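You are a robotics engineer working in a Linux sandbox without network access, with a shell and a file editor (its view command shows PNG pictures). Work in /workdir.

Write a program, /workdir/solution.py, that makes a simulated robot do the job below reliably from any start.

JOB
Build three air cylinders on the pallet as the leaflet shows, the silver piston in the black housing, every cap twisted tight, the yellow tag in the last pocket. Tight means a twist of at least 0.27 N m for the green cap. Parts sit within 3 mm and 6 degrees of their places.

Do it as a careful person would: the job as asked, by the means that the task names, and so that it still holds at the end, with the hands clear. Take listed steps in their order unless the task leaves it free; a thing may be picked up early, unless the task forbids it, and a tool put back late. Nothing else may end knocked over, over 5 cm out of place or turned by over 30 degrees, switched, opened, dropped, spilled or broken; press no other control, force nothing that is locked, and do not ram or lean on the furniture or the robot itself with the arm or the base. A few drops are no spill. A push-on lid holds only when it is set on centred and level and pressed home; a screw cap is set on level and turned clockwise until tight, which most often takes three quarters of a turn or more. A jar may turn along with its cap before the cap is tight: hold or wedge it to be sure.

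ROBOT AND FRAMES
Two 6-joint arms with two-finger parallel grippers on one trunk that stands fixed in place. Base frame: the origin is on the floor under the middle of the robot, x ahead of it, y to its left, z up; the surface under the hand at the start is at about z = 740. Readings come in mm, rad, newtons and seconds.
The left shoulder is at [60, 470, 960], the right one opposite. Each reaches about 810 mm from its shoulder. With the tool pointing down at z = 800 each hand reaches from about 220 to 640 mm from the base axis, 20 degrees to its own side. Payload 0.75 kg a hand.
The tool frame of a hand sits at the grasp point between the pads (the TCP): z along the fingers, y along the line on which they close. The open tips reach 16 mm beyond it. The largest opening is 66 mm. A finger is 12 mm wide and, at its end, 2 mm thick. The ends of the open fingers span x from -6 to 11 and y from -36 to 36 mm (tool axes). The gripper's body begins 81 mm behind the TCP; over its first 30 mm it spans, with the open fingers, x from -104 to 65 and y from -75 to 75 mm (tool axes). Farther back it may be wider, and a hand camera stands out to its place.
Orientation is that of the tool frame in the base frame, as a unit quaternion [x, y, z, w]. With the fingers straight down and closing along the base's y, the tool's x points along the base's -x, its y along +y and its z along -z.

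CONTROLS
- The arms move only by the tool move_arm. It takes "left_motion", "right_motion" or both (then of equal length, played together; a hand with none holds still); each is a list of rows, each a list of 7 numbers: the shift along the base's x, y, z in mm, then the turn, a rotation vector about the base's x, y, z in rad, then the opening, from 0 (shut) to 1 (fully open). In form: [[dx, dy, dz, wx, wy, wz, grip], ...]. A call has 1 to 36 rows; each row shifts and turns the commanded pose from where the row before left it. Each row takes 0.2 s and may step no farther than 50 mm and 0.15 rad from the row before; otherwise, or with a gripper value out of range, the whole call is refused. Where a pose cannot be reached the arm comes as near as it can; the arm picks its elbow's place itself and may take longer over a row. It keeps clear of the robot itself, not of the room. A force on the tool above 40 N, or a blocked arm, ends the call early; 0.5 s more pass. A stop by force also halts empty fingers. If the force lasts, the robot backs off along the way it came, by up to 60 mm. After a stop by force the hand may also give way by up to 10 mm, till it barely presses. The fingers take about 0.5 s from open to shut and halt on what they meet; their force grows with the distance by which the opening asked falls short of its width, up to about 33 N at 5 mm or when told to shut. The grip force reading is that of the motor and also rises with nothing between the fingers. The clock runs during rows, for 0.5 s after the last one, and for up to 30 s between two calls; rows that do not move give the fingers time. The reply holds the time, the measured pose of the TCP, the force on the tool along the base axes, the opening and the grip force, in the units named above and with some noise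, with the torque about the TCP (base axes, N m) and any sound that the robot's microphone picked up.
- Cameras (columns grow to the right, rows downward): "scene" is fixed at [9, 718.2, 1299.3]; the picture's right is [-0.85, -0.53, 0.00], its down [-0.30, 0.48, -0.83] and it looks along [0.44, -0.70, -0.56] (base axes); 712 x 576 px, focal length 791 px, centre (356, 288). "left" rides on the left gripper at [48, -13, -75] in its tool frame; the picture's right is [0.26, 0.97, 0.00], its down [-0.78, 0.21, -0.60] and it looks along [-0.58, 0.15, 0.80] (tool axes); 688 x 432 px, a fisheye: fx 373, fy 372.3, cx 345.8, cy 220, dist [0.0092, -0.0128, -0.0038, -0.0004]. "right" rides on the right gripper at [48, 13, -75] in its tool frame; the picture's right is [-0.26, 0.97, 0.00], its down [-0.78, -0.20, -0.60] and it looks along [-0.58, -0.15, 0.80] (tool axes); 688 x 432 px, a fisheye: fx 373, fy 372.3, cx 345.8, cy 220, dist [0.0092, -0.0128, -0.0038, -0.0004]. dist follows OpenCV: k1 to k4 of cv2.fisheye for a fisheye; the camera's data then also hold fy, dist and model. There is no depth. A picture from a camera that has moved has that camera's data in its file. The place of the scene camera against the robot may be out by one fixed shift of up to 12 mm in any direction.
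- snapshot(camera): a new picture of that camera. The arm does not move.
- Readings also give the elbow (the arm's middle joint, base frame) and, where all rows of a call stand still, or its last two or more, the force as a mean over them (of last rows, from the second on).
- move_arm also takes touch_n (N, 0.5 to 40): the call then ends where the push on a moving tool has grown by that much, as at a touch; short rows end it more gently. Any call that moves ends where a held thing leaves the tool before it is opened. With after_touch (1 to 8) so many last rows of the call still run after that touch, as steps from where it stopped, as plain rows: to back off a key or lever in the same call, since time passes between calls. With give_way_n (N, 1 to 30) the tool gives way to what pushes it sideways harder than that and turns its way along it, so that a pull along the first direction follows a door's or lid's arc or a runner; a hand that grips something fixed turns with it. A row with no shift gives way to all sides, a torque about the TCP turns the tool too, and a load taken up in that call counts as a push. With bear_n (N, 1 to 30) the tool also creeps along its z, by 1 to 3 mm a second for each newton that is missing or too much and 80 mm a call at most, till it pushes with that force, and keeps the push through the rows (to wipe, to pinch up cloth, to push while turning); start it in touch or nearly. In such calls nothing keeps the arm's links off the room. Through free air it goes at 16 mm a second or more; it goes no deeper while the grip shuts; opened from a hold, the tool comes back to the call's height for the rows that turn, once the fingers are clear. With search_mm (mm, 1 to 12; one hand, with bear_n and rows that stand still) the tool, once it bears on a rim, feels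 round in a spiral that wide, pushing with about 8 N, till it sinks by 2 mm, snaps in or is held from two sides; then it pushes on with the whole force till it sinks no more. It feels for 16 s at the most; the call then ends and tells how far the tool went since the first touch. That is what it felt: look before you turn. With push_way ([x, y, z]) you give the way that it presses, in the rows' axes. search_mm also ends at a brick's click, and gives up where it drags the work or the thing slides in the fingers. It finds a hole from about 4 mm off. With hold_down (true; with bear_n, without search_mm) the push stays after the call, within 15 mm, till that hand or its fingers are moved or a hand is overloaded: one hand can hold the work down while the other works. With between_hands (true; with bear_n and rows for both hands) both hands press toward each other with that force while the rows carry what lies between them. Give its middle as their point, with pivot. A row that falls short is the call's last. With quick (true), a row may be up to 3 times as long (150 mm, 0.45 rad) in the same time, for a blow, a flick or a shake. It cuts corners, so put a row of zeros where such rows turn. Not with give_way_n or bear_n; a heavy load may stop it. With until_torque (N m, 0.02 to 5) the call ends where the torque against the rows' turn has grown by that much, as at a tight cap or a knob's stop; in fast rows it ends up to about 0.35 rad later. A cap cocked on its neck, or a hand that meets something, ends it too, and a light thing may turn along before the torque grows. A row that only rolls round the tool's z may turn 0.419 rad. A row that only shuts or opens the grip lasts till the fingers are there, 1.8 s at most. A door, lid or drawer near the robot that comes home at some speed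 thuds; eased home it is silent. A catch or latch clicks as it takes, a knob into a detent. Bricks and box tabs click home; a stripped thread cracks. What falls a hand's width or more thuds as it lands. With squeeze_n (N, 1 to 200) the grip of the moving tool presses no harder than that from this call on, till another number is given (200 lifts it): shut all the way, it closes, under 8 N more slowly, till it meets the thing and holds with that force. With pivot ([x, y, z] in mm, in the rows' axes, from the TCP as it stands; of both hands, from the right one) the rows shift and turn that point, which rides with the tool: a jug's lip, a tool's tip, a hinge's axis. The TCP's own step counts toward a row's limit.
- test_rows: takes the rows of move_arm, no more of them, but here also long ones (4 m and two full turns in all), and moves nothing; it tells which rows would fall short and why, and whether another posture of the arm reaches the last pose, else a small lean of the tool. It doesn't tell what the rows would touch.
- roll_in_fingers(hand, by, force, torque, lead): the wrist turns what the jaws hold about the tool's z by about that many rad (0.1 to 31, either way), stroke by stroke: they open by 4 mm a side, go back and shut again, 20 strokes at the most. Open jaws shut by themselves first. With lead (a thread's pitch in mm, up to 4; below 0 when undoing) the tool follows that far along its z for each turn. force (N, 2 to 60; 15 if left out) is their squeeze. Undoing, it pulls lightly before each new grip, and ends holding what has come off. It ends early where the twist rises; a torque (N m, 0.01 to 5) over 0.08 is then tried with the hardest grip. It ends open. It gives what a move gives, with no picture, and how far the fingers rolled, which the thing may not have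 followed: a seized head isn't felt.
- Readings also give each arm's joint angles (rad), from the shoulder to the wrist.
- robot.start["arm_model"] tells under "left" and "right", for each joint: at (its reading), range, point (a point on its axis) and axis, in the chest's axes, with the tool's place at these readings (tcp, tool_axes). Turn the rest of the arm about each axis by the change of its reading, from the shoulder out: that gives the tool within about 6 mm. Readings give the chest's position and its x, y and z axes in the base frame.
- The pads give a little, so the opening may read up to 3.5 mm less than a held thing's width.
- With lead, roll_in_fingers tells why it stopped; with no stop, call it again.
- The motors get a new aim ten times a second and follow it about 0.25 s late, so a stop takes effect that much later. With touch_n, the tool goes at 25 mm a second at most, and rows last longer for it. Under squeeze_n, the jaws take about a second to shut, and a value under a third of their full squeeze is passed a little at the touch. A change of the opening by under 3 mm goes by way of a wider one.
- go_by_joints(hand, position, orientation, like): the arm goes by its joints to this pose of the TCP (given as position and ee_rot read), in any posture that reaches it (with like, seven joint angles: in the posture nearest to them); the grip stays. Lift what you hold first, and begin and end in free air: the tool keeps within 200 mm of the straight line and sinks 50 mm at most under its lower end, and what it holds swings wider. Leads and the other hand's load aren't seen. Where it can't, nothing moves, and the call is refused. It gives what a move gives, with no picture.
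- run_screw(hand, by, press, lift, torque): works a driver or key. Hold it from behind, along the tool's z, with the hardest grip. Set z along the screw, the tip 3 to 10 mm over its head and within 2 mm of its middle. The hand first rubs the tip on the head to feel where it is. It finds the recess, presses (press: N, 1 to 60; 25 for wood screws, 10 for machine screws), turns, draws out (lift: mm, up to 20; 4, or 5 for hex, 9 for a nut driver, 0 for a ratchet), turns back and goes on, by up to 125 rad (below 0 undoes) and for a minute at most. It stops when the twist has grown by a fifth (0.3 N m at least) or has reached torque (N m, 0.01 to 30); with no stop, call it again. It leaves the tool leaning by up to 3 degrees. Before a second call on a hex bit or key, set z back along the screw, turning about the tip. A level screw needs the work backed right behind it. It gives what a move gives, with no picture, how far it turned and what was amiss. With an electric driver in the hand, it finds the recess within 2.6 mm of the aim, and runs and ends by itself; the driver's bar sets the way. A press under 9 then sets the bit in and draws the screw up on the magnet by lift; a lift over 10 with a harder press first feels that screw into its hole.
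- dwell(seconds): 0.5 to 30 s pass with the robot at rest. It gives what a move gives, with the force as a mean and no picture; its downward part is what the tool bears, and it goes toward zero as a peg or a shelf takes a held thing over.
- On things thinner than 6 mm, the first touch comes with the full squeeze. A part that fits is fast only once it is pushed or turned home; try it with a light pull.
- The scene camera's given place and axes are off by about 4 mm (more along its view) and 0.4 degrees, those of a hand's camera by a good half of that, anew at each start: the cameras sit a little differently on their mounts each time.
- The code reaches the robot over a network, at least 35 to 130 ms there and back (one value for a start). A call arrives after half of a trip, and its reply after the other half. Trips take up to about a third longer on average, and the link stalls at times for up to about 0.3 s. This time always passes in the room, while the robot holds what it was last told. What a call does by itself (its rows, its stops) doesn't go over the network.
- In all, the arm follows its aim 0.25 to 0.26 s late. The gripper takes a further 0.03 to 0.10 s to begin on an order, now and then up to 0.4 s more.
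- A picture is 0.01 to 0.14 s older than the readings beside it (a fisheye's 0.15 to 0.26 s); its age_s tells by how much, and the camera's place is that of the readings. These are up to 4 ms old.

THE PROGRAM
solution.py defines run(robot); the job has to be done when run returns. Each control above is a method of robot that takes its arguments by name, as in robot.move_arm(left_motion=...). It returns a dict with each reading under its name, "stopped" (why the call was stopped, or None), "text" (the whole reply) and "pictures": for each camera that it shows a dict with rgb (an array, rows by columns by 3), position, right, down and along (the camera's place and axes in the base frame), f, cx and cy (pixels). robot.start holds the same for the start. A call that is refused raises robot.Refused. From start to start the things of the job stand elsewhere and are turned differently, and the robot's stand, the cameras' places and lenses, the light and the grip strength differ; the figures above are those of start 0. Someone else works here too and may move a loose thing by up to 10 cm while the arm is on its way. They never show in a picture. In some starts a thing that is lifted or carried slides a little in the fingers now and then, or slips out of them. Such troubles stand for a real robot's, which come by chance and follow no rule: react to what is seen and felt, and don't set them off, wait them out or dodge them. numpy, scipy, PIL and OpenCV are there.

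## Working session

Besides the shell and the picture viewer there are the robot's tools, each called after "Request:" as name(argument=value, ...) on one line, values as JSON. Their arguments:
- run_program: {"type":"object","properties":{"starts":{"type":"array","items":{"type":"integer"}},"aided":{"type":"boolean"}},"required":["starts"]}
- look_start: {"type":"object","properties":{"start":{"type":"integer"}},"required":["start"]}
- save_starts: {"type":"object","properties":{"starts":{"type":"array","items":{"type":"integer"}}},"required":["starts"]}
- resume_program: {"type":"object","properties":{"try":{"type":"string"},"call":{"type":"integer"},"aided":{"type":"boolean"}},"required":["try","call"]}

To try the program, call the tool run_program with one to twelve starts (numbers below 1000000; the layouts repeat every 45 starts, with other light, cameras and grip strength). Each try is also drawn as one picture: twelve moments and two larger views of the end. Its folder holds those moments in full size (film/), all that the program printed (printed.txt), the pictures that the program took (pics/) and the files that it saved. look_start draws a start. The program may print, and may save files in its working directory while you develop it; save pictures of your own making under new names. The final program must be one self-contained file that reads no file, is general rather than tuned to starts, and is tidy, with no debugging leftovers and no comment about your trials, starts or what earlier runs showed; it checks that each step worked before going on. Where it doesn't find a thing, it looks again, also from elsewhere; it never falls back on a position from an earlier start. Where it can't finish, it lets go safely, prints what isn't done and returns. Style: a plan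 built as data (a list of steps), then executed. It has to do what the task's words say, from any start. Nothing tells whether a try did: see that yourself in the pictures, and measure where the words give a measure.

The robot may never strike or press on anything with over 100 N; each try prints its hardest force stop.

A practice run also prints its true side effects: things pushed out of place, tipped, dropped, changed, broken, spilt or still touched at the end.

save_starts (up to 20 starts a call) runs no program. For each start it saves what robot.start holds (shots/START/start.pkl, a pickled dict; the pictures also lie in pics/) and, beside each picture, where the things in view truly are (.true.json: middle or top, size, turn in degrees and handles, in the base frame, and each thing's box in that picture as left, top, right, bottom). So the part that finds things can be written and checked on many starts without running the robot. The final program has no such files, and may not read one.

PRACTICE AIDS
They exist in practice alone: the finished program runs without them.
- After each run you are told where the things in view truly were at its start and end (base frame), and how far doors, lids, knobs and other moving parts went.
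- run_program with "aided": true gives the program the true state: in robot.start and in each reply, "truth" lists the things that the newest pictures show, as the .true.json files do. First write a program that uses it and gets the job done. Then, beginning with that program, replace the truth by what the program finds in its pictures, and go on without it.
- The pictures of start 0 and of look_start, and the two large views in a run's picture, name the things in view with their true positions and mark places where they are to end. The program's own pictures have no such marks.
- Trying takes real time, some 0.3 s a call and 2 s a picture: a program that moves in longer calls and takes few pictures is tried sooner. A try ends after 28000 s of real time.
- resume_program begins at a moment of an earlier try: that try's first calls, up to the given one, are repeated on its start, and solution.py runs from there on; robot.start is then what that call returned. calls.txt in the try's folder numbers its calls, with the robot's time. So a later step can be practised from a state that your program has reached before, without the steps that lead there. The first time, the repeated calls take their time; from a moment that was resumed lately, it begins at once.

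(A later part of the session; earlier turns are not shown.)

```bash
cd /workdir; sed -n '/^99 /,$p' runs/012_start11/log.txt | cut -c1-1500
```

```text
99 go [ 1.8  -0.36 -0.96] [ 0.07 -0.14  0.14]
100 go [ 2.14 -0.56  1.55] [-0.16 -0.19  0.13]
101 look left (139, 142) [429.65  10.29  -1.57] [-0.3   0.12 -0.03  0.68  0.85 -0.18] [1.1  0.19 1.16]
cap [328.4  175.37 760.99] tilt 0.0 71 76
102 go [0.09 0.41 0.11] [ 0.18 -0.02 -0.14]
line up True 0
pick error [ 0.01  0.48 -0.84]
105 shut left tip [328.51 175.84 765.76] hl [-63.79  -0.01] w 38.6 33.1 F [-0.4 -0.4  4.2] M [0.13 0.17 0.05] None
106 go [-0.94  0.93 -0.3 ] [ 0.15  0.11 -0.23]
106 lifted left tip [327.44 176.34 836.4 ] hl [-63.89  -0.18] w 38.6 32.5 F [ 0.5 -1.3 -6.3] M [-0.14 -0.22 -0.05] None
108 go [ 0.51 -0.92 -1.1 ] [-0.09 -0.03  0.15]
held [467.07  69.72 819.43] tilt 0.5 53 54
 moved [ 0.24  0.4  -0.47]
housing [464.55  69.78 771.  ] tilt 0.0 0 66
110 go [-0.18  2.21 -2.83] [0.15 0.12 0.11]
line up True 4
116 down left tip [463.6   69.57 792.86] hl [-9.56  0.9 ] w 38.6 32.8 F [ 1.4 -1.2  2.5] M [ 0.11  0.2  -0.01] None
foot [-0.32 -0.24 -8.37]
   truth bronze spring [468.0, 73.0, 779.0] 97.0 0 [771.0, 788.0]
   truth green cap [465.0, 69.0, 792.0] -31.0 1 [788.0, 796.0]
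[{'name': 'assembly pallet', 'centre': [430.0, 10.0, 757.0], 'size': [172.0, 128.0, 35.0], 'yaw': -90.0, 'tilt': 0, 'foot_top_z': [740.0, 775.0]}, {'name': 'red housing', 'centre': [381.0, -263.0, 892.0], 'size': [40.0, 40.0, 25.0], 'yaw': 9.0, 'tilt': 5, 'foot_top_z': [877.0, 906.0]}, {'name': 'black piston', 'centre': [387.0, -200.0, 750.0], 'size': [19.0, 19.0, 21.0], 'yaw': 124.0, 'tilt': 0, 'foot_top_z': [740.0, 761.0]}, {'name': 'bronze spring', 'centre': [468.0, 73.0, 779.0], 'size': [15.0, 15.0, 17.0], 'yaw': 97.0, 'tilt': 0, 'foot_top_z': [771.0, 788.0]}, {'name': 'black housing', 'centre': [229.0, -65.0, 752.0], 'size': [40.0, 40.0, 25.0], 'yaw': -88.0, 'tilt': 0, 'foot_top_z': [740.0, 765.0]}, {'name': 'silver piston', 'centre': [456.0, -130.0, 764.0], 'size': [15.0, 15.0, 21.0], 'yaw': 48.0, 'tilt': 0, 'foot_top_z': [754.0, 775.0]}, {'name': 'bronze spring', 'centre': [562.0, -35.0, 748.0], 'size': [15.0, 15.0, 17.0], 'yaw': 103.0, 'tilt': 0, 'foot_top_z': [740.0, 757.0]}, {'name': 'silver housing', 'centre': [265.0, 58.0, 752.0], 'size': [40.0, 40.0, 25.0], 'yaw': -74.0, 'tilt': 0, 'foot_top_z': [740.0, 765.0]}, {'name': 'black piston', 'centre': [380.0, -264.0, 892.0], 'size': [19.0, 19.0, 21.0], 'yaw': -112.0, 'tilt': 5, 'foot_top_z': [881.0, 904.0]}, {'name': 'bronze spring', 'centre': [306.0, 112.0, 748.0], 'size': [15.0, 15.0, 17.0], 'yaw': 174.0, 'tilt': 0, 'foot_top_z': [740.0, 757.0]}, {'name': 'yellow data tag', 'centre': [253.0, 171.0, 749.0], 'size': [
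119 twist left tip [463.32  70.18 790.67] hl [-19.03   0.89] w 38.6 33.0 F [ 2.2 -2.5  3.3] M [0.21 0.12 0.  ] None

   truth green cap [464.0, 70.0, 790.0] -41.0 1 [786.0, 794.0]
121 twist left tip [461.88  70.09 788.91] hl [-29.24   0.53] w 38.6 33.3 F [ 4.8 -6.7  4.9] M [0.26 0.14 0.  ] None

   truth green cap [463.0, 69.0, 788.0] -51.0 1 [784.0, 792.0]
123 twist left tip [462.36  70.2  788.8 ] hl [-38.85   0.78] w 38.6 32.7 F [ 7.3 -8.1  6.1] M [ 0.16 -0.04  0.02] None

   truth green cap [463.0, 70.0, 788.0] -61.0 1 [783.0, 792.0]
125 twist left tip [461.97  71.14 788.83] hl [-49.25   0.87] w 38.6 33.2 F [ 4.1 -3.9  4. ] M [-0.04 -0.08  0.  ] None

   truth green cap [462.0, 71.0, 788.0] -71.0 1 [783.0, 793.0]
127 twist left tip [461.85  72.   788.84] hl [-59.04   0.8 ] w 38.6 33.0 F [ 10.2 -10.    4.4] M [ 0.06 -0.09  0.03] None

   truth green cap [462.0, 71.0, 788.0] -81.0 1 [783.0, 793.0]
129 twist left tip [461.48  72.95 789.06] hl [-68.94   0.96] w 38.6 33.0 F [ 3.9 -2.5  4.6] M [-0.15 -0.15  0.04] None

   truth green cap [462.0, 72.0, 788.0] -91.0 2 [783.0, 793.0]
131 twist left tip [461.8   73.21 789.16] hl [-78.85   1.38] w 38.6 32.9 F [ 8.9 -6.7  4.8] M [-0.1  -0.17  0.04] None

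   truth green cap [462.0, 73.0, 788.0] -101.0 2 [783.0, 793.0]
133 twist left tip [460.74  75.03 789.  ] hl [-88.92   1.34] w 38.6 32.6 F [10.2 -8.3  4.7] M [0.09 0.08 0.04] None

   truth green cap [461.0, 74.0, 788.0] -111.0 2 [783.0, 793.0]
135 twist left tip [459.32  76.67 788.85] hl [-99.07   1.37] w 38.6 32.8 F [ 8.5 -7.8  6.9] M [ 0.28  0.07 -0.01] None

   truth green cap [460.0, 76.0, 788.0] -121.0 3 [783.0, 793.0]
137 twist left tip [458.14  77.73 789.26] hl [-109.07    1.87] w 38.6 33.0 F [-3.9  4.2  2.3] M [0.04 0.01 0.02] None

   truth green cap [458.0, 77.0, 788.0] -131.0 3 [783.0, 794.0]
139 twist left tip [457.7   77.98 789.17] hl [-119.2     2.24] w 38.6 33.1 F [-11.5  10.7   2.2] M [-0.18 -0.11  0.04] None

   truth green cap [458.0, 77.0, 788.0] -141.0 3 [783.0, 794.0]
141 twist left tip [457.14  78.24 789.47] hl [-129.22    2.69] w 38.6 32.9 F [-9.7  9.7  1.6] M [-0.24 -0.11  0.03] None

   truth green cap [457.0, 78.0, 788.0] -151.0 4 [783.0, 794.0]
143 open left tip [457.14  78.24 789.47] hl [-129.22    2.69] w 54.3 0.1 F [ 0.3 -0.2  0.1] M [-0.05  0.01  0.01] None
144 go [ 0.04 -0.52  2.02] [ 0.14  0.21 -0.32]
   truth assembly pallet [430.0, 10.0, 757.0] -90.0 0 [740.0, 775.0]
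   truth bronze spring [458.0, 72.0, 779.0] -5.0 0 [771.0, 788.0]
   truth green cap [456.0, 81.0, 786.0] -154.0 29 [772.0, 801.0]
```

```bash
cd /workdir; ls; wc -l src/*.py *.py; cat build.sh; cat runs/012_start11/calls.txt | tail -30
```

```text
__pycache__
an1.py
an10.py
an11.py
an12.py
an13.py
an14.py
an15.py
an16.py
an17.py
an18.py
an2.py
an3.py
an4.py
an5.py
an6.py
an7.py
an8.py
an9.py
ba.py
base.py
build.sh
cam.py
dev.py
edge.py
exp.py
exp10.py
exp7.py
fing.py
kin.py
lay.py
lib.py
mont.py
pics
replay.py
runs
shapefit.py
shots
show.py
solution.py
src
src_old1
start0
truth.py
v
   108 src/a_geometry.py
   212 src/b_view.py
   216 src/c_arm.py
    96 src/d_pallet.py
    31 src/e_parts.py
    17 an1.py
    13 an10.py
    25 an11.py
    14 an12.py
    14 an13.py
    28 an14.py
    15 an15.py
    20 an16.py
    12 an17.py
    20 an18.py
     9 an2.py
     9 an3.py
    25 an4.py
     9 an5.py
    38 an6.py
     9 an7.py
     9 an8.py
    14 an9.py
    61 ba.py
    34 base.py
    35 cam.py
    44 dev.py
    29 edge.py
    97 exp.py
    83 exp10.py
    58 exp7.py
    42 fing.py
    21 kin.py
    30 lay.py
   663 lib.py
    19 mont.py
    18 replay.py
    44 shapefit.py
    12 show.py
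   760 solution.py
     8 truth.py
  3021 total
#!/bin/bash
# usage: build.sh extra.py  -> solution.py = src + extra
cd /workdir; cat src/*.py $1 > solution.py; cat src/*.py > lib.py
117 154.5 s snapshot
118 154.6 s snapshot
119 155.6 s move_arm
120 155.6 s snapshot
121 156.6 s move_arm
122 156.7 s snapshot
123 157.7 s move_arm
124 157.8 s snapshot
125 159.0 s move_arm
126 159.0 s snapshot
127 160.0 s move_arm
128 160.1 s snapshot
129 161.1 s move_arm
130 161.1 s snapshot
131 162.1 s move_arm
132 162.2 s snapshot
133 163.2 s move_arm
134 163.2 s snapshot
135 164.4 s move_arm
136 164.4 s snapshot
137 165.6 s move_arm
138 165.7 s snapshot
139 166.7 s move_arm
140 166.8 s snapshot
141 167.8 s move_arm
142 167.9 s snapshot
143 169.3 s move_arm
144 171.1 s move_arm
145 171.1 s snapshot
146 171.2 s snapshot
```

```bash
cd /workdir; cat src/a_geometry.py src/b_view.py
```

```text
"""Builds three air cylinders and sets the data tag on the pallet, in the leaflet's order.

Lengths are in mm and angles in rad. A pose is a 4 x 4 matrix in the base frame.
"""
import itertools
from dataclasses import dataclass, field

import cv2
import numpy as np
from scipy.spatial.transform import Rotation

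# ---------------------------------------------------------------------------- geometry

DEG = np.pi / 180
UP = np.array([0.0, 0.0, 1.0])


def turn(vector):
    return Rotation.from_rotvec(np.array(vector, float)).as_matrix()


def turn_of(matrix):
    return Rotation.from_matrix(matrix).as_rotvec()


def rot_y(angle):
    c, s = np.cos(angle), np.sin(angle)
    return np.array([[c, 0, s], [0, 1, 0], [-s, 0, c]])


def rot_z(angle):
    c, s = np.cos(angle), np.sin(angle)
    return np.array([[c, -s, 0], [s, c, 0], [0, 0, 1]])


def pose(position, axes=np.eye(3)):
    result = np.eye(4)
    result[:3, :3], result[:3, 3] = axes, position
    return result


def inverse(frame):
    return pose(-frame[:3, :3].T @ frame[:3, 3], frame[:3, :3].T)


def carry(frame, points):
    return np.asarray(points, float) @ frame[:3, :3].T + frame[:3, 3]


def nudged(frame, twist):
    """The frame shifted by twist[:3] and turned about its own origin by twist[3:]."""
    return pose(frame[:3, 3] + twist[:3], turn(twist[3:]) @ frame[:3, :3])


def shifted(frame, shift):
    return pose(frame[:3, 3] + shift, frame[:3, :3])


def spun(frame, centre, angle):
    """The frame turned about the vertical through centre."""
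    return pose(centre + rot_z(angle) @ (frame[:3, 3] - centre), rot_z(angle) @ frame[:3, :3])


def twist_between(start, end):
    return np.r_[end[:3, 3] - start[:3, 3], turn_of(end[:3, :3] @ start[:3, :3].T)]


def stretch(start, end, step, swing=0.14):
    """Poses along the straight line from start to end, at most step mm and swing rad apart."""
    twist = twist_between(start, end)
    count = int(max(1, np.ceil(norm(twist[:3]) / step), np.ceil(norm(twist[3:]) / swing)))
    return [nudged(start, twist * k / count) for k in range(1, count + 1)]


def norm(vectors):
    return np.linalg.norm(vectors, axis=-1)


def unit(vectors):
    return vectors / np.maximum(norm(vectors), 1e-9)[..., None]


def wrap(angle, period=2 * np.pi):
    return (angle + period / 2) % period - period / 2


def tilt_of(frame):
    return np.arccos(np.clip(frame[2, 2], -1, 1))


def yaw_of(frame):
    return np.arctan2(frame[1, 0], frame[0, 0])


def tool_axes(heading, lean):
    """Fingers down and closing level, their tips leaning forward along the heading."""
    return rot_z(heading) @ rot_y(-lean) @ np.diag([-1.0, 1.0, -1.0])


def heading_and_lean(tool):
    heading = np.arctan2(-tool[0, 1], tool[1, 1])
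    return heading, np.arctan2(tool[:3, 2] @ rot_z(heading)[:, 0], -tool[2, 2])


class Setback(Exception):
    """A step did not work out and may be tried again."""


# ---------------------------------------------------------------------------- pictures

class View:
    """A picture with the pose of its camera, and the pixels that the fingers leave free."""

    def __init__(self, picture):
        self.rgb = np.asarray(picture["rgb"])
        axes = np.array([picture["right"], picture["down"], picture["along"]], float).T
        self.camera = pose(picture["position"], Rotation.from_matrix(axes).as_matrix())
        self.focal = np.array([picture["f"], picture.get("fy", picture["f"])])
        self.centre = np.array([picture["cx"], picture["cy"]])
        self.dist = picture.get("dist")
        self.free = np.ones(self.rgb.shape[:2], bool)
        smooth = cv2.GaussianBlur(self.rgb.astype(np.float32), (0, 0), 0.7)
        self.colour = smooth / np.percentile(smooth.mean(2), 75)

    @property
    def eye(self):
        return self.camera[:3, 3]

    def bend(self, angle):
        return 1 + angle ** 2 * np.polyval(self.dist[::-1], angle ** 2)

    def project(self, points):
        local = (np.asarray(points, float) - self.eye) @ self.camera[:3, :3]
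        if self.dist is None:
            return local[..., :2] / local[..., 2:] * self.focal + self.centre
        radius = norm(local[..., :2]) + 1e-9
        angle = np.minimum(np.arctan2(radius, local[..., 2]), 1.3)
        return local[..., :2] * (angle * self.bend(angle) / radius)[..., None] * self.focal + self.centre

    def rays(self, pixels):
        flat = (np.asarray(pixels, float) - self.centre) / self.focal
        depth = np.ones(flat.shape[:-1])
        if self.dist is not None:
            angle = radius = norm(flat) + 1e-9
            for _ in range(6):
                angle = radius / self.bend(angle)
            depth = radius / np.tan(angle)
        return unit(np.concatenate([flat, depth[..., None]], -1)) @ self.camera[:3, :3].T

    def on_level(self, pixels, height):
        rays = self.rays(pixels)
        return self.eye + rays * ((height - self.eye[2]) / np.minimum(rays[..., 2], -1e-3))[..., None]

    def shows(self, pixels, border=4):
        rows, columns = self.free.shape
        u, v = np.clip(pixels[..., 0], 0, columns - 1), np.clip(pixels[..., 1], 0, rows - 1)
        inside = (u >= border) & (u < columns - border) & (v >= border) & (v < rows - border)
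        return inside & self.free[v.astype(int), u.astype(int)]

    def hide(self, corners, margin=0):
        """Marks the pixels behind the convex body with these corners as hidden."""
        share = np.linspace(0, 1, 7)[:, None, None, None]
        points = (corners[:, None] * share + corners[None] * (1 - share)).reshape(-1, 3)
        hull = cv2.convexHull(np.round(self.project(points)).astype(np.int32))
        hidden = np.zeros(self.free.shape, np.uint8)
        cv2.fillConvexPoly(hidden, hull, 1)
        cv2.polylines(hidden, [hull], True, 1, 2 * margin + 1)
        self.free = self.free & (hidden == 0)

    def pixels_per_mm(self, point):
        return self.focal[0] / norm(point - self.eye)


def sample(image, pixels):
    """The image's values at these pixels, interpolated."""
    flat = pixels.reshape(-1, 2).astype(np.float32)
    grid = np.pad(flat, ((0, -len(flat) % 1000), (0, 0))).reshape(-1, 1000, 2)
    values = cv2.remap(image, grid, None, cv2.INTER_LINEAR, borderMode=cv2.BORDER_REPLICATE)
    return values.reshape(-1, *image.shape[2:])[:len(flat)].reshape(pixels.shape[:-1] + image.shape[2:])


# An outline is an array of edge points. Each has its place, its direction along the edge, a direction
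# across the edge and the change of colour that way, which is zero where it may be any.

ANY, LIGHT = np.zeros(3), unit(np.ones(3))
RED, GREEN = unit(np.array([1, -0.5, -0.5])), unit(np.array([-0.5, 1, -0.5]))
YELLOW, BRONZE = unit(np.array([0.5, 0.5, -1])), unit(np.array([1, 0, -1.0]))


def circle(radius, height, change, centre=(0, 0), count=48):
    """A level circle, with this change of colour from its inside to its outside."""
    angle = np.linspace(0, 2 * np.pi, count, endpoint=False)
    outward = np.stack([np.cos(angle), np.sin(angle), 0 * angle], 1)
    return np.stack([radius * outward + [*centre, height], np.cross(UP, outward), outward,
                     np.tile(change, (count, 1))], 1)


def line(start, end, across, change, count):
    start, end = np.array(start, float), np.array(end, float)
    places = start + np.linspace(0.1, 0.9, count)[:, None] * (end - start)
    return np.stack([places, *(np.tile(row, (count, 1)) for row in (unit(end - start), across, change))], 1)


def drum(eye, radius, low, high, change, count=48):
    """The silhouette of an upright cylinder as it is seen from the eye."""
    pieces = []
    for height, way in ((low, -1), (high, 1)):
        rim = circle(radius, height, change, count=count)
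        wall_shows = rim[:, 2] @ eye > radius
        rim[:, 2, 2] = way
        pieces.append(rim[wall_shows != (way * (eye[2] - height) > 0)])
    if norm(eye[:2]) > 1.5 * radius:
        for side in (1, -1):
            outward = rot_z(np.arctan2(eye[1], eye[0]) + side * np.arccos(radius / norm(eye[:2])))[:, 0]
            pieces.append(line(radius * outward + low * UP, radius * outward + high * UP, outward, change,
                               int(1 + (high - low) * count / radius / 12)))
    return np.concatenate(pieces)


def crosses(eye, outline, radius, low, high):
    """Which of the outline's lines of sight run through this upright cylinder, before or behind their point."""
    rays = outline[:, 0] - eye
    ends = np.sort((np.array([low, high]) - eye[2]) / (rays[:, 2:] + 1e-9), 1)
    nearest = np.clip(-(rays[:, :2] @ eye[:2]) / (norm(rays[:, :2]) ** 2 + 1e-9), ends[:, 0], ends[:, 1])
    return norm(eye[:2] + nearest[:, None] * rays[:, :2]) < radius


def projected_outline(view, outline, frame):
    """Places, pixels, pixel normals and changes of colour of the outline's points that the view shows."""
    places = carry(frame, outline[:, 0])
    pixels = view.project(places)
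    along = view.project(places + 0.1 * outline[:, 1] @ frame[:3, :3].T) - pixels
    across = view.project(places + 0.1 * outline[:, 2] @ frame[:3, :3].T) - pixels
    normals = unit(along[:, ::-1] * [1, -1])
    normals *= np.sign(np.sum(normals * across, 1))[:, None]
    shown = view.shows(pixels)
    return places[shown], pixels[shown], normals[shown], outline[shown, 3]


def edge_strength(slope, changes):
    return np.where(changes.any(-1), np.sum(slope * changes, -1), norm(slope))


def nearest_edges(view, pixels, normals, changes, reach):
    """Offset along each normal, and contrast, of the best edge within reach pixels."""
    steps = np.arange(-np.ceil(reach) - 1, np.ceil(reach) + 1.1, 0.5)
    lanes = pixels[:, None] + normals[:, None] * steps[:, None]
    aside = normals[:, None, ::-1] * [1, -1]
    profile = sum(sample(view.colour, lanes + k * aside) for k in (-1, 0, 1)) / 3
    slope = edge_strength(profile[:, 2:] - profile[:, :-2], changes[:, None])
    before, at, after, steps = slope[:, :-2], slope[:, 1:-1], slope[:, 2:], steps[2:-2]
    peaks = np.where((at >= before) & (at >= after), at, 0) / (norm(profile[:, 2:-2]) + 0.2)
    peaks *= view.shows(lanes[:, 2:-2], 1)
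    best = np.argmax(np.sqrt(np.maximum(peaks, 0)) * (1 - 0.4 * (steps / reach) ** 2), 1)
    before, at, after, contrast = (a[np.arange(len(best)), best] for a in (before, at, after, peaks))
    return steps[best] + 0.25 * (before - after) / np.minimum(before - 2 * at + after, -1e-6), contrast


@dataclass
class Fit:
    frame: np.ndarray
    covariance: np.ndarray
    matched: int = 0
    shown: int = 0

    @property
    def share(self):
        return self.matched / max(self.shown, 1)


def spread(*deviations):
    return np.diag(np.square(deviations, dtype=float))


def fit_outline(views, outline_at, expected, covariance, reaches, start=None, faint=0.015, noise=0.8):
    """The pose near the expected one at which the outline lies on the edges of the views.

    outline_at gives the outline as it is seen from a point of the thing's own frame.
    """
    fit = Fit(expected if start is None else start, covariance)
    prior = np.linalg.inv(covariance)
    for reach in reaches:
        slopes, misses, shown = [np.zeros((0, 6))], [np.zeros(0)], 0
        for view in views:
            outline = outline_at(carry(inverse(fit.frame), view.eye))
            places, pixels, normals, changes = projected_outline(view, outline, fit.frame)
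            if len(places):
                offset, strength = nearest_edges(view, pixels, normals, changes, reach)
                slope = np.stack([np.sum((view.project(places + 0.01 * axis) - pixels) * normals, 1)
                                  for axis in np.eye(3)], 1) / 0.01
                slopes.append(np.c_[slope, np.cross(places - fit.frame[:3, 3], slope)][strength > faint])
                misses.append(offset[strength > faint])
                shown += len(places)
        slopes, misses = np.concatenate(slopes), np.concatenate(misses)
        step, so_far = np.zeros(6), twist_between(expected, fit.frame)
        for width in np.array([3, 2, 1.4, 1, 1]) * max(0.5, reach / 6):
            weights = 1 / (1 + ((misses - slopes @ step) / width) ** 2) ** 2 / (noise * max(1, reach / 3)) ** 2
            information = (slopes.T * weights) @ slopes + prior
            step = np.linalg.solve(information, (slopes.T * weights) @ misses - prior @ so_far)
        matched = int(np.sum(abs(misses - slopes @ step) < 0.8))
        fit = Fit(nudged(fit.frame, step), np.linalg.inv(information), matched, shown)
    return fit


def slide_outline(view, outline_at, expected, reach, enough=0.06):
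    """The level shift of the pose, up to reach mm, at which the outline meets most edges."""
    places, _, normals, changes = projected_outline(view, outline_at(carry(inverse(expected), view.eye)), expected)
    if not len(places):
        return expected
    scale = view.pixels_per_mm(expected[:3, 3])
    step = max(1.2 / scale, reach / 16)
    ticks = np.arange(-reach, reach + step / 2, step)
    shifts = np.array([(x, y, 0) for x in ticks for y in ticks])
    pixels = view.project(places + shifts[:, None])
    image = cv2.GaussianBlur(view.colour, (0, 0), 0.6 * step * scale)
    inside, outside = sample(image, pixels - 0.7 * normals), sample(image, pixels + 0.7 * normals)
    contrast = edge_strength(outside - inside, changes) / (norm(inside + outside) / 2 + 0.2)
    return shifted(expected, shifts[np.argmax(np.sum(np.tanh(contrast / enough) * view.shows(pixels), 1))])
```

```bash
cd /workdir; cat src/c_arm.py src/d_pallet.py src/e_parts.py
```

```text
# ---------------------------------------------------------------------------- the arms

UPPER_ARM, FOREARM, HAND, ELBOW_OFFSET = 305.85, 300.0, 199.8, 0.196
JOINT_LOW = np.array([-3.0, -1.75, 0.42, -2.9, 0.2, -2.95])
JOINT_HIGH = np.array([3.0, 1.21, 3.0, 2.9, 2.15, 2.95])
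SHOULDER, WRIST = 1, [3, 4]
# How far each joint trails its command and sags under it, in all postures and for each mm of reach.
PLAY, PLAY_PER_MM = np.array([1.0, 1.7, 6.3, 3.7, 4.5, 2.0]) / 1000, np.array([0, 2.5e-5, 0, 0, 0, 0])
SAG, SAG_PER_MM = np.array([0, 0, 0.010, 0, 0, 0]), np.array([0, 4e-5, 0, 0, 0, 0])
# A dying shake that frees the wrist's joints and leaves them near their command.
SHAKE = np.outer([-30, 20, -14, 9, -5, 0], [0, 0, 0, 0.65, 1, 0]) / 1000
MAX_OPENING = 66.0
TIP = np.array([3.0, 0.0, 16.0])

# One finger, from its pad outward: the corners of its body and the lines of its silhouette.
FINGER_BODY = np.array([[8.6, 0, 16.6], [8.6, 2.3, 16.6], [-1.4, -0.3, 16.6], [-1.4, 2.3, 16.6],
                        [17, 0, -25], [16, 18, -20], [-16, 0, -25], [-16, 18, -20]])
FINGER_ROOT = np.array([[15, 0, -24], [16, 18, -22], [-16, 0, -22], [-16, 18, -22], [22, 3, -38], [23, 30, -36],
                        [-24, 0, -58], [-24, 30, -58], [25, 0, -58], [25, 30, -58]])
FINGER_LINES = [([5.22, -0.24, 16.55], [-1.18, -0.26, 16.55], [0, -1, 1], LIGHT, 8),
                ([-1.18, -0.26, 16.55], [-15.9, 3.78, -24.45], [-0.3, -1, 0], LIGHT, 20),
                ([8.44, 2.22, 16.55], [15.83, 17.14, -19.45], [1, 0.5, 1], LIGHT, 20)]


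def on_both_fingers(points, opening):
    return [(np.asarray(points) + [0, opening / 2, 0]) * [1, side, 1] for side in (1, -1)]


def finger_outline(opening):
    outline = np.concatenate([line(*edge) for edge in FINGER_LINES])
    outline[:, 0, 1] += opening / 2
    mirrored = outline.copy()
    mirrored[:, :3, 1] *= -1
    return np.concatenate([outline, mirrored])


class Arm:
    """One arm: its kinematics, its readings and moves that allow for the friction in its joints."""

    def __init__(self, robot, name):
        self.robot, self.name = robot, name
        self.side = 1 if name == "left" else -1
        self.shoulder = np.add(robot.start["chest position"], robot.start["arm_model"][name]["point"][1])
        self.errors = np.zeros(12)
        self.take_reading(robot.start)
        self.mount = inverse(self.read) @ View(robot.start["pictures"][name]).camera
        self.command = self.aim(self.backward(self.read))
        self.grip = min(1.0, self.opening / MAX_OPENING)

    def take_reading(self, reply):
        self.read = pose(reply[self.name + "_position"], Rotation.from_quat(reply[self.name + "_ee_rot"]).as_matrix())
        self.joints = np.delete(reply[self.name + "_joint angles"], 2)
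        self.opening = reply[self.name + "_grip_width"]
        self.force = np.array(reply[self.name + "_force"])
        self.moment = np.array(reply[self.name + "_moment"])

    def forward(self, joints):
        base = rot_z(-self.side * joints[0])
        forearm = base @ rot_y(joints[1] + joints[2])
        wrist = self.shoulder + UPPER_ARM * base @ rot_y(joints[1] + ELBOW_OFFSET)[:, 2] + FOREARM * forearm[:, 2]
        axes = forearm @ rot_z(-self.side * joints[3]) @ rot_y(joints[4]) @ rot_z(-self.side * joints[5])
        return pose(wrist + HAND * axes[:, 2], axes)

    def backward(self, tool):
        """The joints, elbow up, that bring the tool nearest to this pose."""
        wrist = tool[:3, 3] - HAND * tool[:3, 2] - self.shoulder
        bend = np.arccos(np.clip((wrist @ wrist - UPPER_ARM ** 2 - FOREARM ** 2) / (2 * UPPER_ARM * FOREARM), -1, 1))
        swing = np.arctan2(wrist[1], wrist[0])
        raised = np.arctan2(norm(wrist[:2]), wrist[2]) - np.arctan2(FOREARM * np.sin(bend),
                                                                    UPPER_ARM + FOREARM * np.cos(bend))
        rest = (rot_z(swing) @ rot_y(raised + bend)).T @ tool[:3, :3]
        return np.array([-self.side * swing, raised - ELBOW_OFFSET, bend + ELBOW_OFFSET,
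                         -self.side * np.arctan2(rest[1, 2], rest[0, 2]), np.arccos(np.clip(rest[2, 2], -1, 1)),
                         -self.side * np.arctan2(rest[2, 1], -rest[2, 0])])

    def correction(self, joints, errors=None):
        """What turns a read pose into the true one, given the errors of the joints and of the shoulder's seat."""
        errors = self.errors if errors is None else errors
        seat = nudged(pose(self.shoulder), errors[6:]) @ pose(-self.shoulder)
        return seat @ self.forward(joints + errors[:6]) @ inverse(self.forward(joints))

    @property
    def tool(self):
        return self.correction(self.joints) @ self.read

    def as_read(self, tool):
        read = tool
        for _ in range(3):
            read = inverse(self.correction(self.backward(read))) @ tool
        return read

    def reaches(self, tool):
        joints = self.backward(inverse(self.correction(self.backward(tool))) @ tool)
        return bool(np.all(joints > JOINT_LOW) and np.all(joints < JOINT_HIGH))

    def bearing(self, point):
        return np.arctan2(point[1] - self.shoulder[1], point[0] - self.shoulder[0])

    def aim(self, joints, way=0.0):
        """The command that brings the arm to these joints, each coming this way (-1 to 1)."""
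        reach = norm((self.forward(joints)[:3, 3] - self.shoulder)[:2])
        return self.forward(joints + (PLAY + PLAY_PER_MM * reach) * way - SAG - SAG_PER_MM * reach)

    def send(self, commands, rest=0, **options):
        """Moves the commanded pose through these poses. Returns why it stopped, if it did."""
        rows = []
        for command in commands:
            for passed in stretch(self.command, command, 48.0):
                rows.append([*map(float, twist_between(self.command, passed)), self.grip])
                self.command = passed
        rows += [[0.0] * 6 + [self.grip]] * rest
        for first in range(0, len(rows), 36):
            reply = self.robot.move_arm(**{self.name + "_motion": rows[first:first + 36]}, **options)
            self.take_reading(reply)
            if reply["stopped"]:
                self.command = self.aim(self.backward(self.read))
                return reply["stopped"]
        return None

    def course(self, path):
        """Commands that lead the joints along the path, first taking up their play wherever they turn round."""
        commands, joints, way = [], self.backward(self.read), None
        for wanted in path:
            before, way = way, np.clip((wanted - joints) / (0.004 if way is None else 0.002), -1, 1)
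            if before is None or abs(way - before)[SHOULDER] > 1:
                commands.append(self.aim(joints, way))
            commands.append(self.aim(wanted, way))
            joints = wanted
        return commands

    def drive(self, commands, joints, rest=0, trust=0.6):
        """Sends commands that should end at these joints, and learns from where they really end."""
        stopped = self.send(commands, rest)
        if stopped:
            raise Setback(f"the {self.name} arm was stopped: {stopped}")
        self.command = nudged(self.command, trust * twist_between(self.forward(joints), self.read))

    def joints_along(self, tools, step):
        corners = [self.read] + [self.as_read(tool) for tool in tools]
        return [self.backward(passed) for start, end in zip(corners, corners[1:])
                for passed in stretch(start, end, step)]

    def move(self, *tools, step=40.0, rest=0, trust=0.6):
        """Goes along straight lines by these true poses, and eases into the last."""
        path = self.joints_along(tools, step)
        before = path[-2] if len(path) > 1 else self.backward(self.read)
        if abs(path[-1] - before).max() > 0.03:
            path.insert(-1, 0.3 * before + 0.7 * path[-1])
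        self.drive(self.course(path), path[-1], rest, trust)

    def place_of(self, joints, point):
        return carry(self.correction(joints) @ self.forward(joints), point)

    def solve(self, point, target, free):
        """The joints that bring this point of the tool to the target when only the free ones move."""
        joints = self.backward(self.read)
        for _ in range(3):
            place = self.place_of(joints, point)
            slopes = np.stack([self.place_of(joints + 1e-4 * axis, point) - place for axis in np.eye(6)[free]], 1)
            joints[free] += 1e-4 * np.linalg.lstsq(slopes, target - place, rcond=None)[0]
        return joints

    def hover(self, tool, height):
        """The pose from which the shoulder alone brings the tool down by about this height."""
        joints = self.backward(tool)
        joints[SHOULDER] -= height / norm((tool[:3, 3] - self.shoulder)[:2])
        return self.forward(joints)

    def line_up(self, point, target, tolerance, tries=7):
        """Sets the wrist so that the shoulder alone will bring this point of the tool down on the target."""
        for _ in range(tries):
            joints = self.backward(self.read)
            change = (self.solve(point, target, [SHOULDER, *WRIST]) - joints) * (SHAKE[0] != 0)
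            astray = abs(change) * HAND > tolerance
            if not astray.any():
                return True
            joints += change * astray
            self.drive([self.aim(joints + shake * astray) for shake in SHAKE], joints, trust=0.5)
        return False

    def sink(self, point, height, step=4.0):
        """The joints along which the shoulder alone brings this point of the tool to that height."""
        start, end = self.backward(self.read), self.backward(self.read)
        place = self.place_of(start, point)
        for _ in range(3):
            end[SHOULDER] += (self.place_of(end, point)[2] - height) / norm((place - self.shoulder)[:2])
        return list(np.linspace(start, end, int(np.ceil(abs(place[2] - height) / step)) + 1)[1:])

    def set_opening(self, opening, **options):
        self.grip = float(np.clip(opening / MAX_OPENING, 0, 1))
        return self.send([], rest=1, **options)

    def look(self):
        """A picture by the hand's camera, placed by the calibrated arm, with the fingers hidden."""
        view = View(self.robot.snapshot(camera=self.name)["pictures"][self.name])
        view.camera = self.tool @ self.mount
        return view

    def hide_fingers(self, view, margin=4):
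        for body in on_both_fingers(FINGER_BODY, self.opening) + on_both_fingers(FINGER_ROOT, self.opening):
            view.hide(carry(self.tool, body), margin)

    def find_fingers(self, views):
        """Works out how the camera truly sits on the hand from the open fingers in its pictures."""
        view = views[-1]
        kept = view.camera, view.colour, view.free
        view.camera, view.free = self.mount, np.ones_like(view.free)
        view.colour = np.max([other.colour for other in views], axis=0)
        fit = fit_outline([view], lambda eye: finger_outline(self.opening), np.eye(4),
                          spread(3, 3, 3, 0.003, 0.003, 0.003), (30, 20, 12, 7, 4, 3), faint=0.12)
        view.camera, view.colour, view.free = kept
        if fit.share > 0.6:
            self.mount = inverse(fit.frame) @ self.mount
        return fit.share > 0.6


# ---------------------------------------------------------------------------- the pallet

TABLE, PALLET_TOP, POCKET_DEPTH = 740.0, 775.0, 4.0
POCKET_RADIUS, POCKET_X, POCKET_Y = 20.68, 59.42, 35.03
LABEL_Y, LABEL_HALF = -47.95, (25.1, 6.6)

# The leaflet's pockets, as seen from the pallet's label.
POCKETS = {"back left": (-POCKET_X, POCKET_Y), "back right": (POCKET_X, POCKET_Y),
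           "front right": (POCKET_X, -POCKET_Y), "front left": (-POCKET_X, -POCKET_Y)}


def pallet_outline(pockets):
    x, y = LABEL_HALF
    edges = [circle(POCKET_RADIUS, 0, LIGHT, POCKETS[name], 40) for name in pockets]
    for side in (1, -1):
        edges.append(line([-x, LABEL_Y + side * y, 0.7], [x, LABEL_Y + side * y, 0.7], [0, -side, 0], LIGHT, 14))
        edges.append(line([side * x, LABEL_Y - y, 0.7], [side * x, LABEL_Y + y, 0.7], [-side, 0, 0], LIGHT, 5))
    return np.concatenate(edges)


class Calibration:
    """A Kalman filter that learns both arms' errors and the pallet's pose from views of the pallet.

    An arm has lasting errors in its joints and seat, and passing ones that change with its posture.
    """

    LASTING = np.r_[np.array([1.0, 0.6, 0.6, 2.5, 1.0, 4.0]) * DEG, 2.0, 2.0, 3.0, [0.3 * DEG] * 3]
    PASSING = np.array([0.05, 0.06, 0.09, 0.15, 0.15, 0.15]) * DEG
    ONE_VIEW = spread(0.15, 0.15, 0.15, 0.001, 0.001, 0.001)

    def __init__(self, arms):
        self.arms = arms
        self.slots = {arm.name: 3 + 18 * k + np.arange(18) for k, arm in enumerate(arms)}
        self.joints = {arm.name: arm.joints for arm in arms}
        self.state = np.zeros(39)
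        self.covariance = spread(1, 1, 1, *self.LASTING, *self.PASSING, *self.LASTING, *self.PASSING)

    @property
    def pallet(self):
        return pose([*self.state[:2], PALLET_TOP], rot_z(self.state[2]))

    def set_pallet(self, frame, shift, swing):
        self.state[:3] = frame[0, 3], frame[1, 3], yaw_of(frame)
        self.covariance[:3], self.covariance[:, :3] = 0, 0
        self.loosen_pallet(shift, swing)

    def loosen_pallet(self, shift, swing):
        self.covariance[:3, :3] += spread(shift, shift, swing)

    def errors(self, arm, state):
        own = state[self.slots[arm.name]]
        return np.r_[own[:6] + own[12:], own[6:12]]

    def follow(self, arm):
        """Lets the passing errors fade by how far the joints have gone since the last view."""
        slots = self.slots[arm.name][12:]
        kept = np.ones(39)
        kept[slots] = np.exp(-abs(arm.joints - self.joints[arm.name]) / 0.6)
        self.joints[arm.name] = arm.joints
        self.state *= kept
        self.covariance *= np.outer(kept, kept)
        self.covariance[slots, slots] += self.PASSING ** 2 * (1 - kept[slots] ** 2)
        arm.errors = self.errors(arm, self.state)

    def seen_pallet(self, arm, state):
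        """Where the pallet would show in the present view if this state were the true one."""
        truly = arm.correction(arm.joints, self.errors(arm, state))
        return arm.correction(arm.joints) @ inverse(truly) @ pose([*state[:2], PALLET_TOP], rot_z(state[2]))

    def learn(self, arm, view, outline, start=None, least=30):
        """Fits the pallet in the view and takes the result in. Returns the fit, or None if it is poor."""
        expected = self.pallet
        slopes = np.stack([twist_between(expected, self.seen_pallet(arm, self.state + 1e-5 * axis)) / 1e-5
                           for axis in np.eye(39)], 1)
        lever = np.eye(6)
        lever[:3, 3:] = np.cross(np.eye(3), expected[:3, 3] - arm.tool[:3, 3]).T
        doubt = slopes @ self.covariance @ slopes.T + lever @ self.ONE_VIEW @ lever.T
        blur = np.sqrt(np.trace(doubt[:3, :3])) * view.pixels_per_mm(expected[:3, 3])
        reaches = [reach for reach in (14, 9, 6) if reach < 4 * blur] + [4, 3, 2.5]
        fit = fit_outline([view], lambda eye: outline, expected, doubt, reaches, start=start)
        if fit.matched < least or fit.share < 0.5:
            return None
        weight = np.linalg.inv(doubt)
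        gain = self.covariance @ slopes.T @ weight
        state = self.state
        for _ in range(3):
            state = self.state + gain @ (twist_between(self.seen_pallet(arm, state), fit.frame)
                                         + slopes @ (state - self.state))
        self.state = state
        self.covariance -= gain @ (doubt - fit.covariance) @ gain.T
        for each in self.arms:
            each.errors = self.errors(each, self.state)
        view.camera = arm.tool @ arm.mount
        return fit


# ---------------------------------------------------------------------------- the parts
# A part's frame has its origin in the middle of its foot and its z along its axis.

RADIUS, HOUSING_HEIGHT, TUBE_HEIGHT, CAP_HEIGHT, CAP_PLATE = 19.9, 25.0, 23.0, 8.0, 3.6
THIRD = 120 * DEG


def thrice(outline):
    """The outline and its copies at each third of a turn."""
    copies = [outline.copy() for _ in range(3)]
    for k, copy in enumerate(copies):
        copy[:, :3] = copy[:, :3] @ rot_z(k * THIRD).T
    return np.concatenate(copies)


def housing_outline(eye, bore, shine, contrast):
    """The silhouette, the rim's inner edge and the tube's top; the ledges are left out by the fit."""
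    return np.concatenate([drum(eye, RADIUS, 0, HOUSING_HEIGHT, contrast, 60), circle(16.9, HOUSING_HEIGHT, shine),
                           circle(bore + 1.85, TUBE_HEIGHT, -shine, count=36),
                           circle(bore, TUBE_HEIGHT, shine, count=36)])


def cap_outline(eye):
    return np.concatenate([drum(eye, RADIUS - 0.1, CAP_HEIGHT - CAP_PLATE, CAP_HEIGHT, -GREEN, 72)])


def piston_outline(eye, radius, change):
    head, rod = drum(eye, radius, 0, 3, change, 40), drum(eye, 3.6, 3, 21, change, 16)
    return np.concatenate([head[~crosses(eye, head, 4.1, 3, 21)], rod[~crosses(eye, rod, radius + 0.5, 0, 3)]])
```

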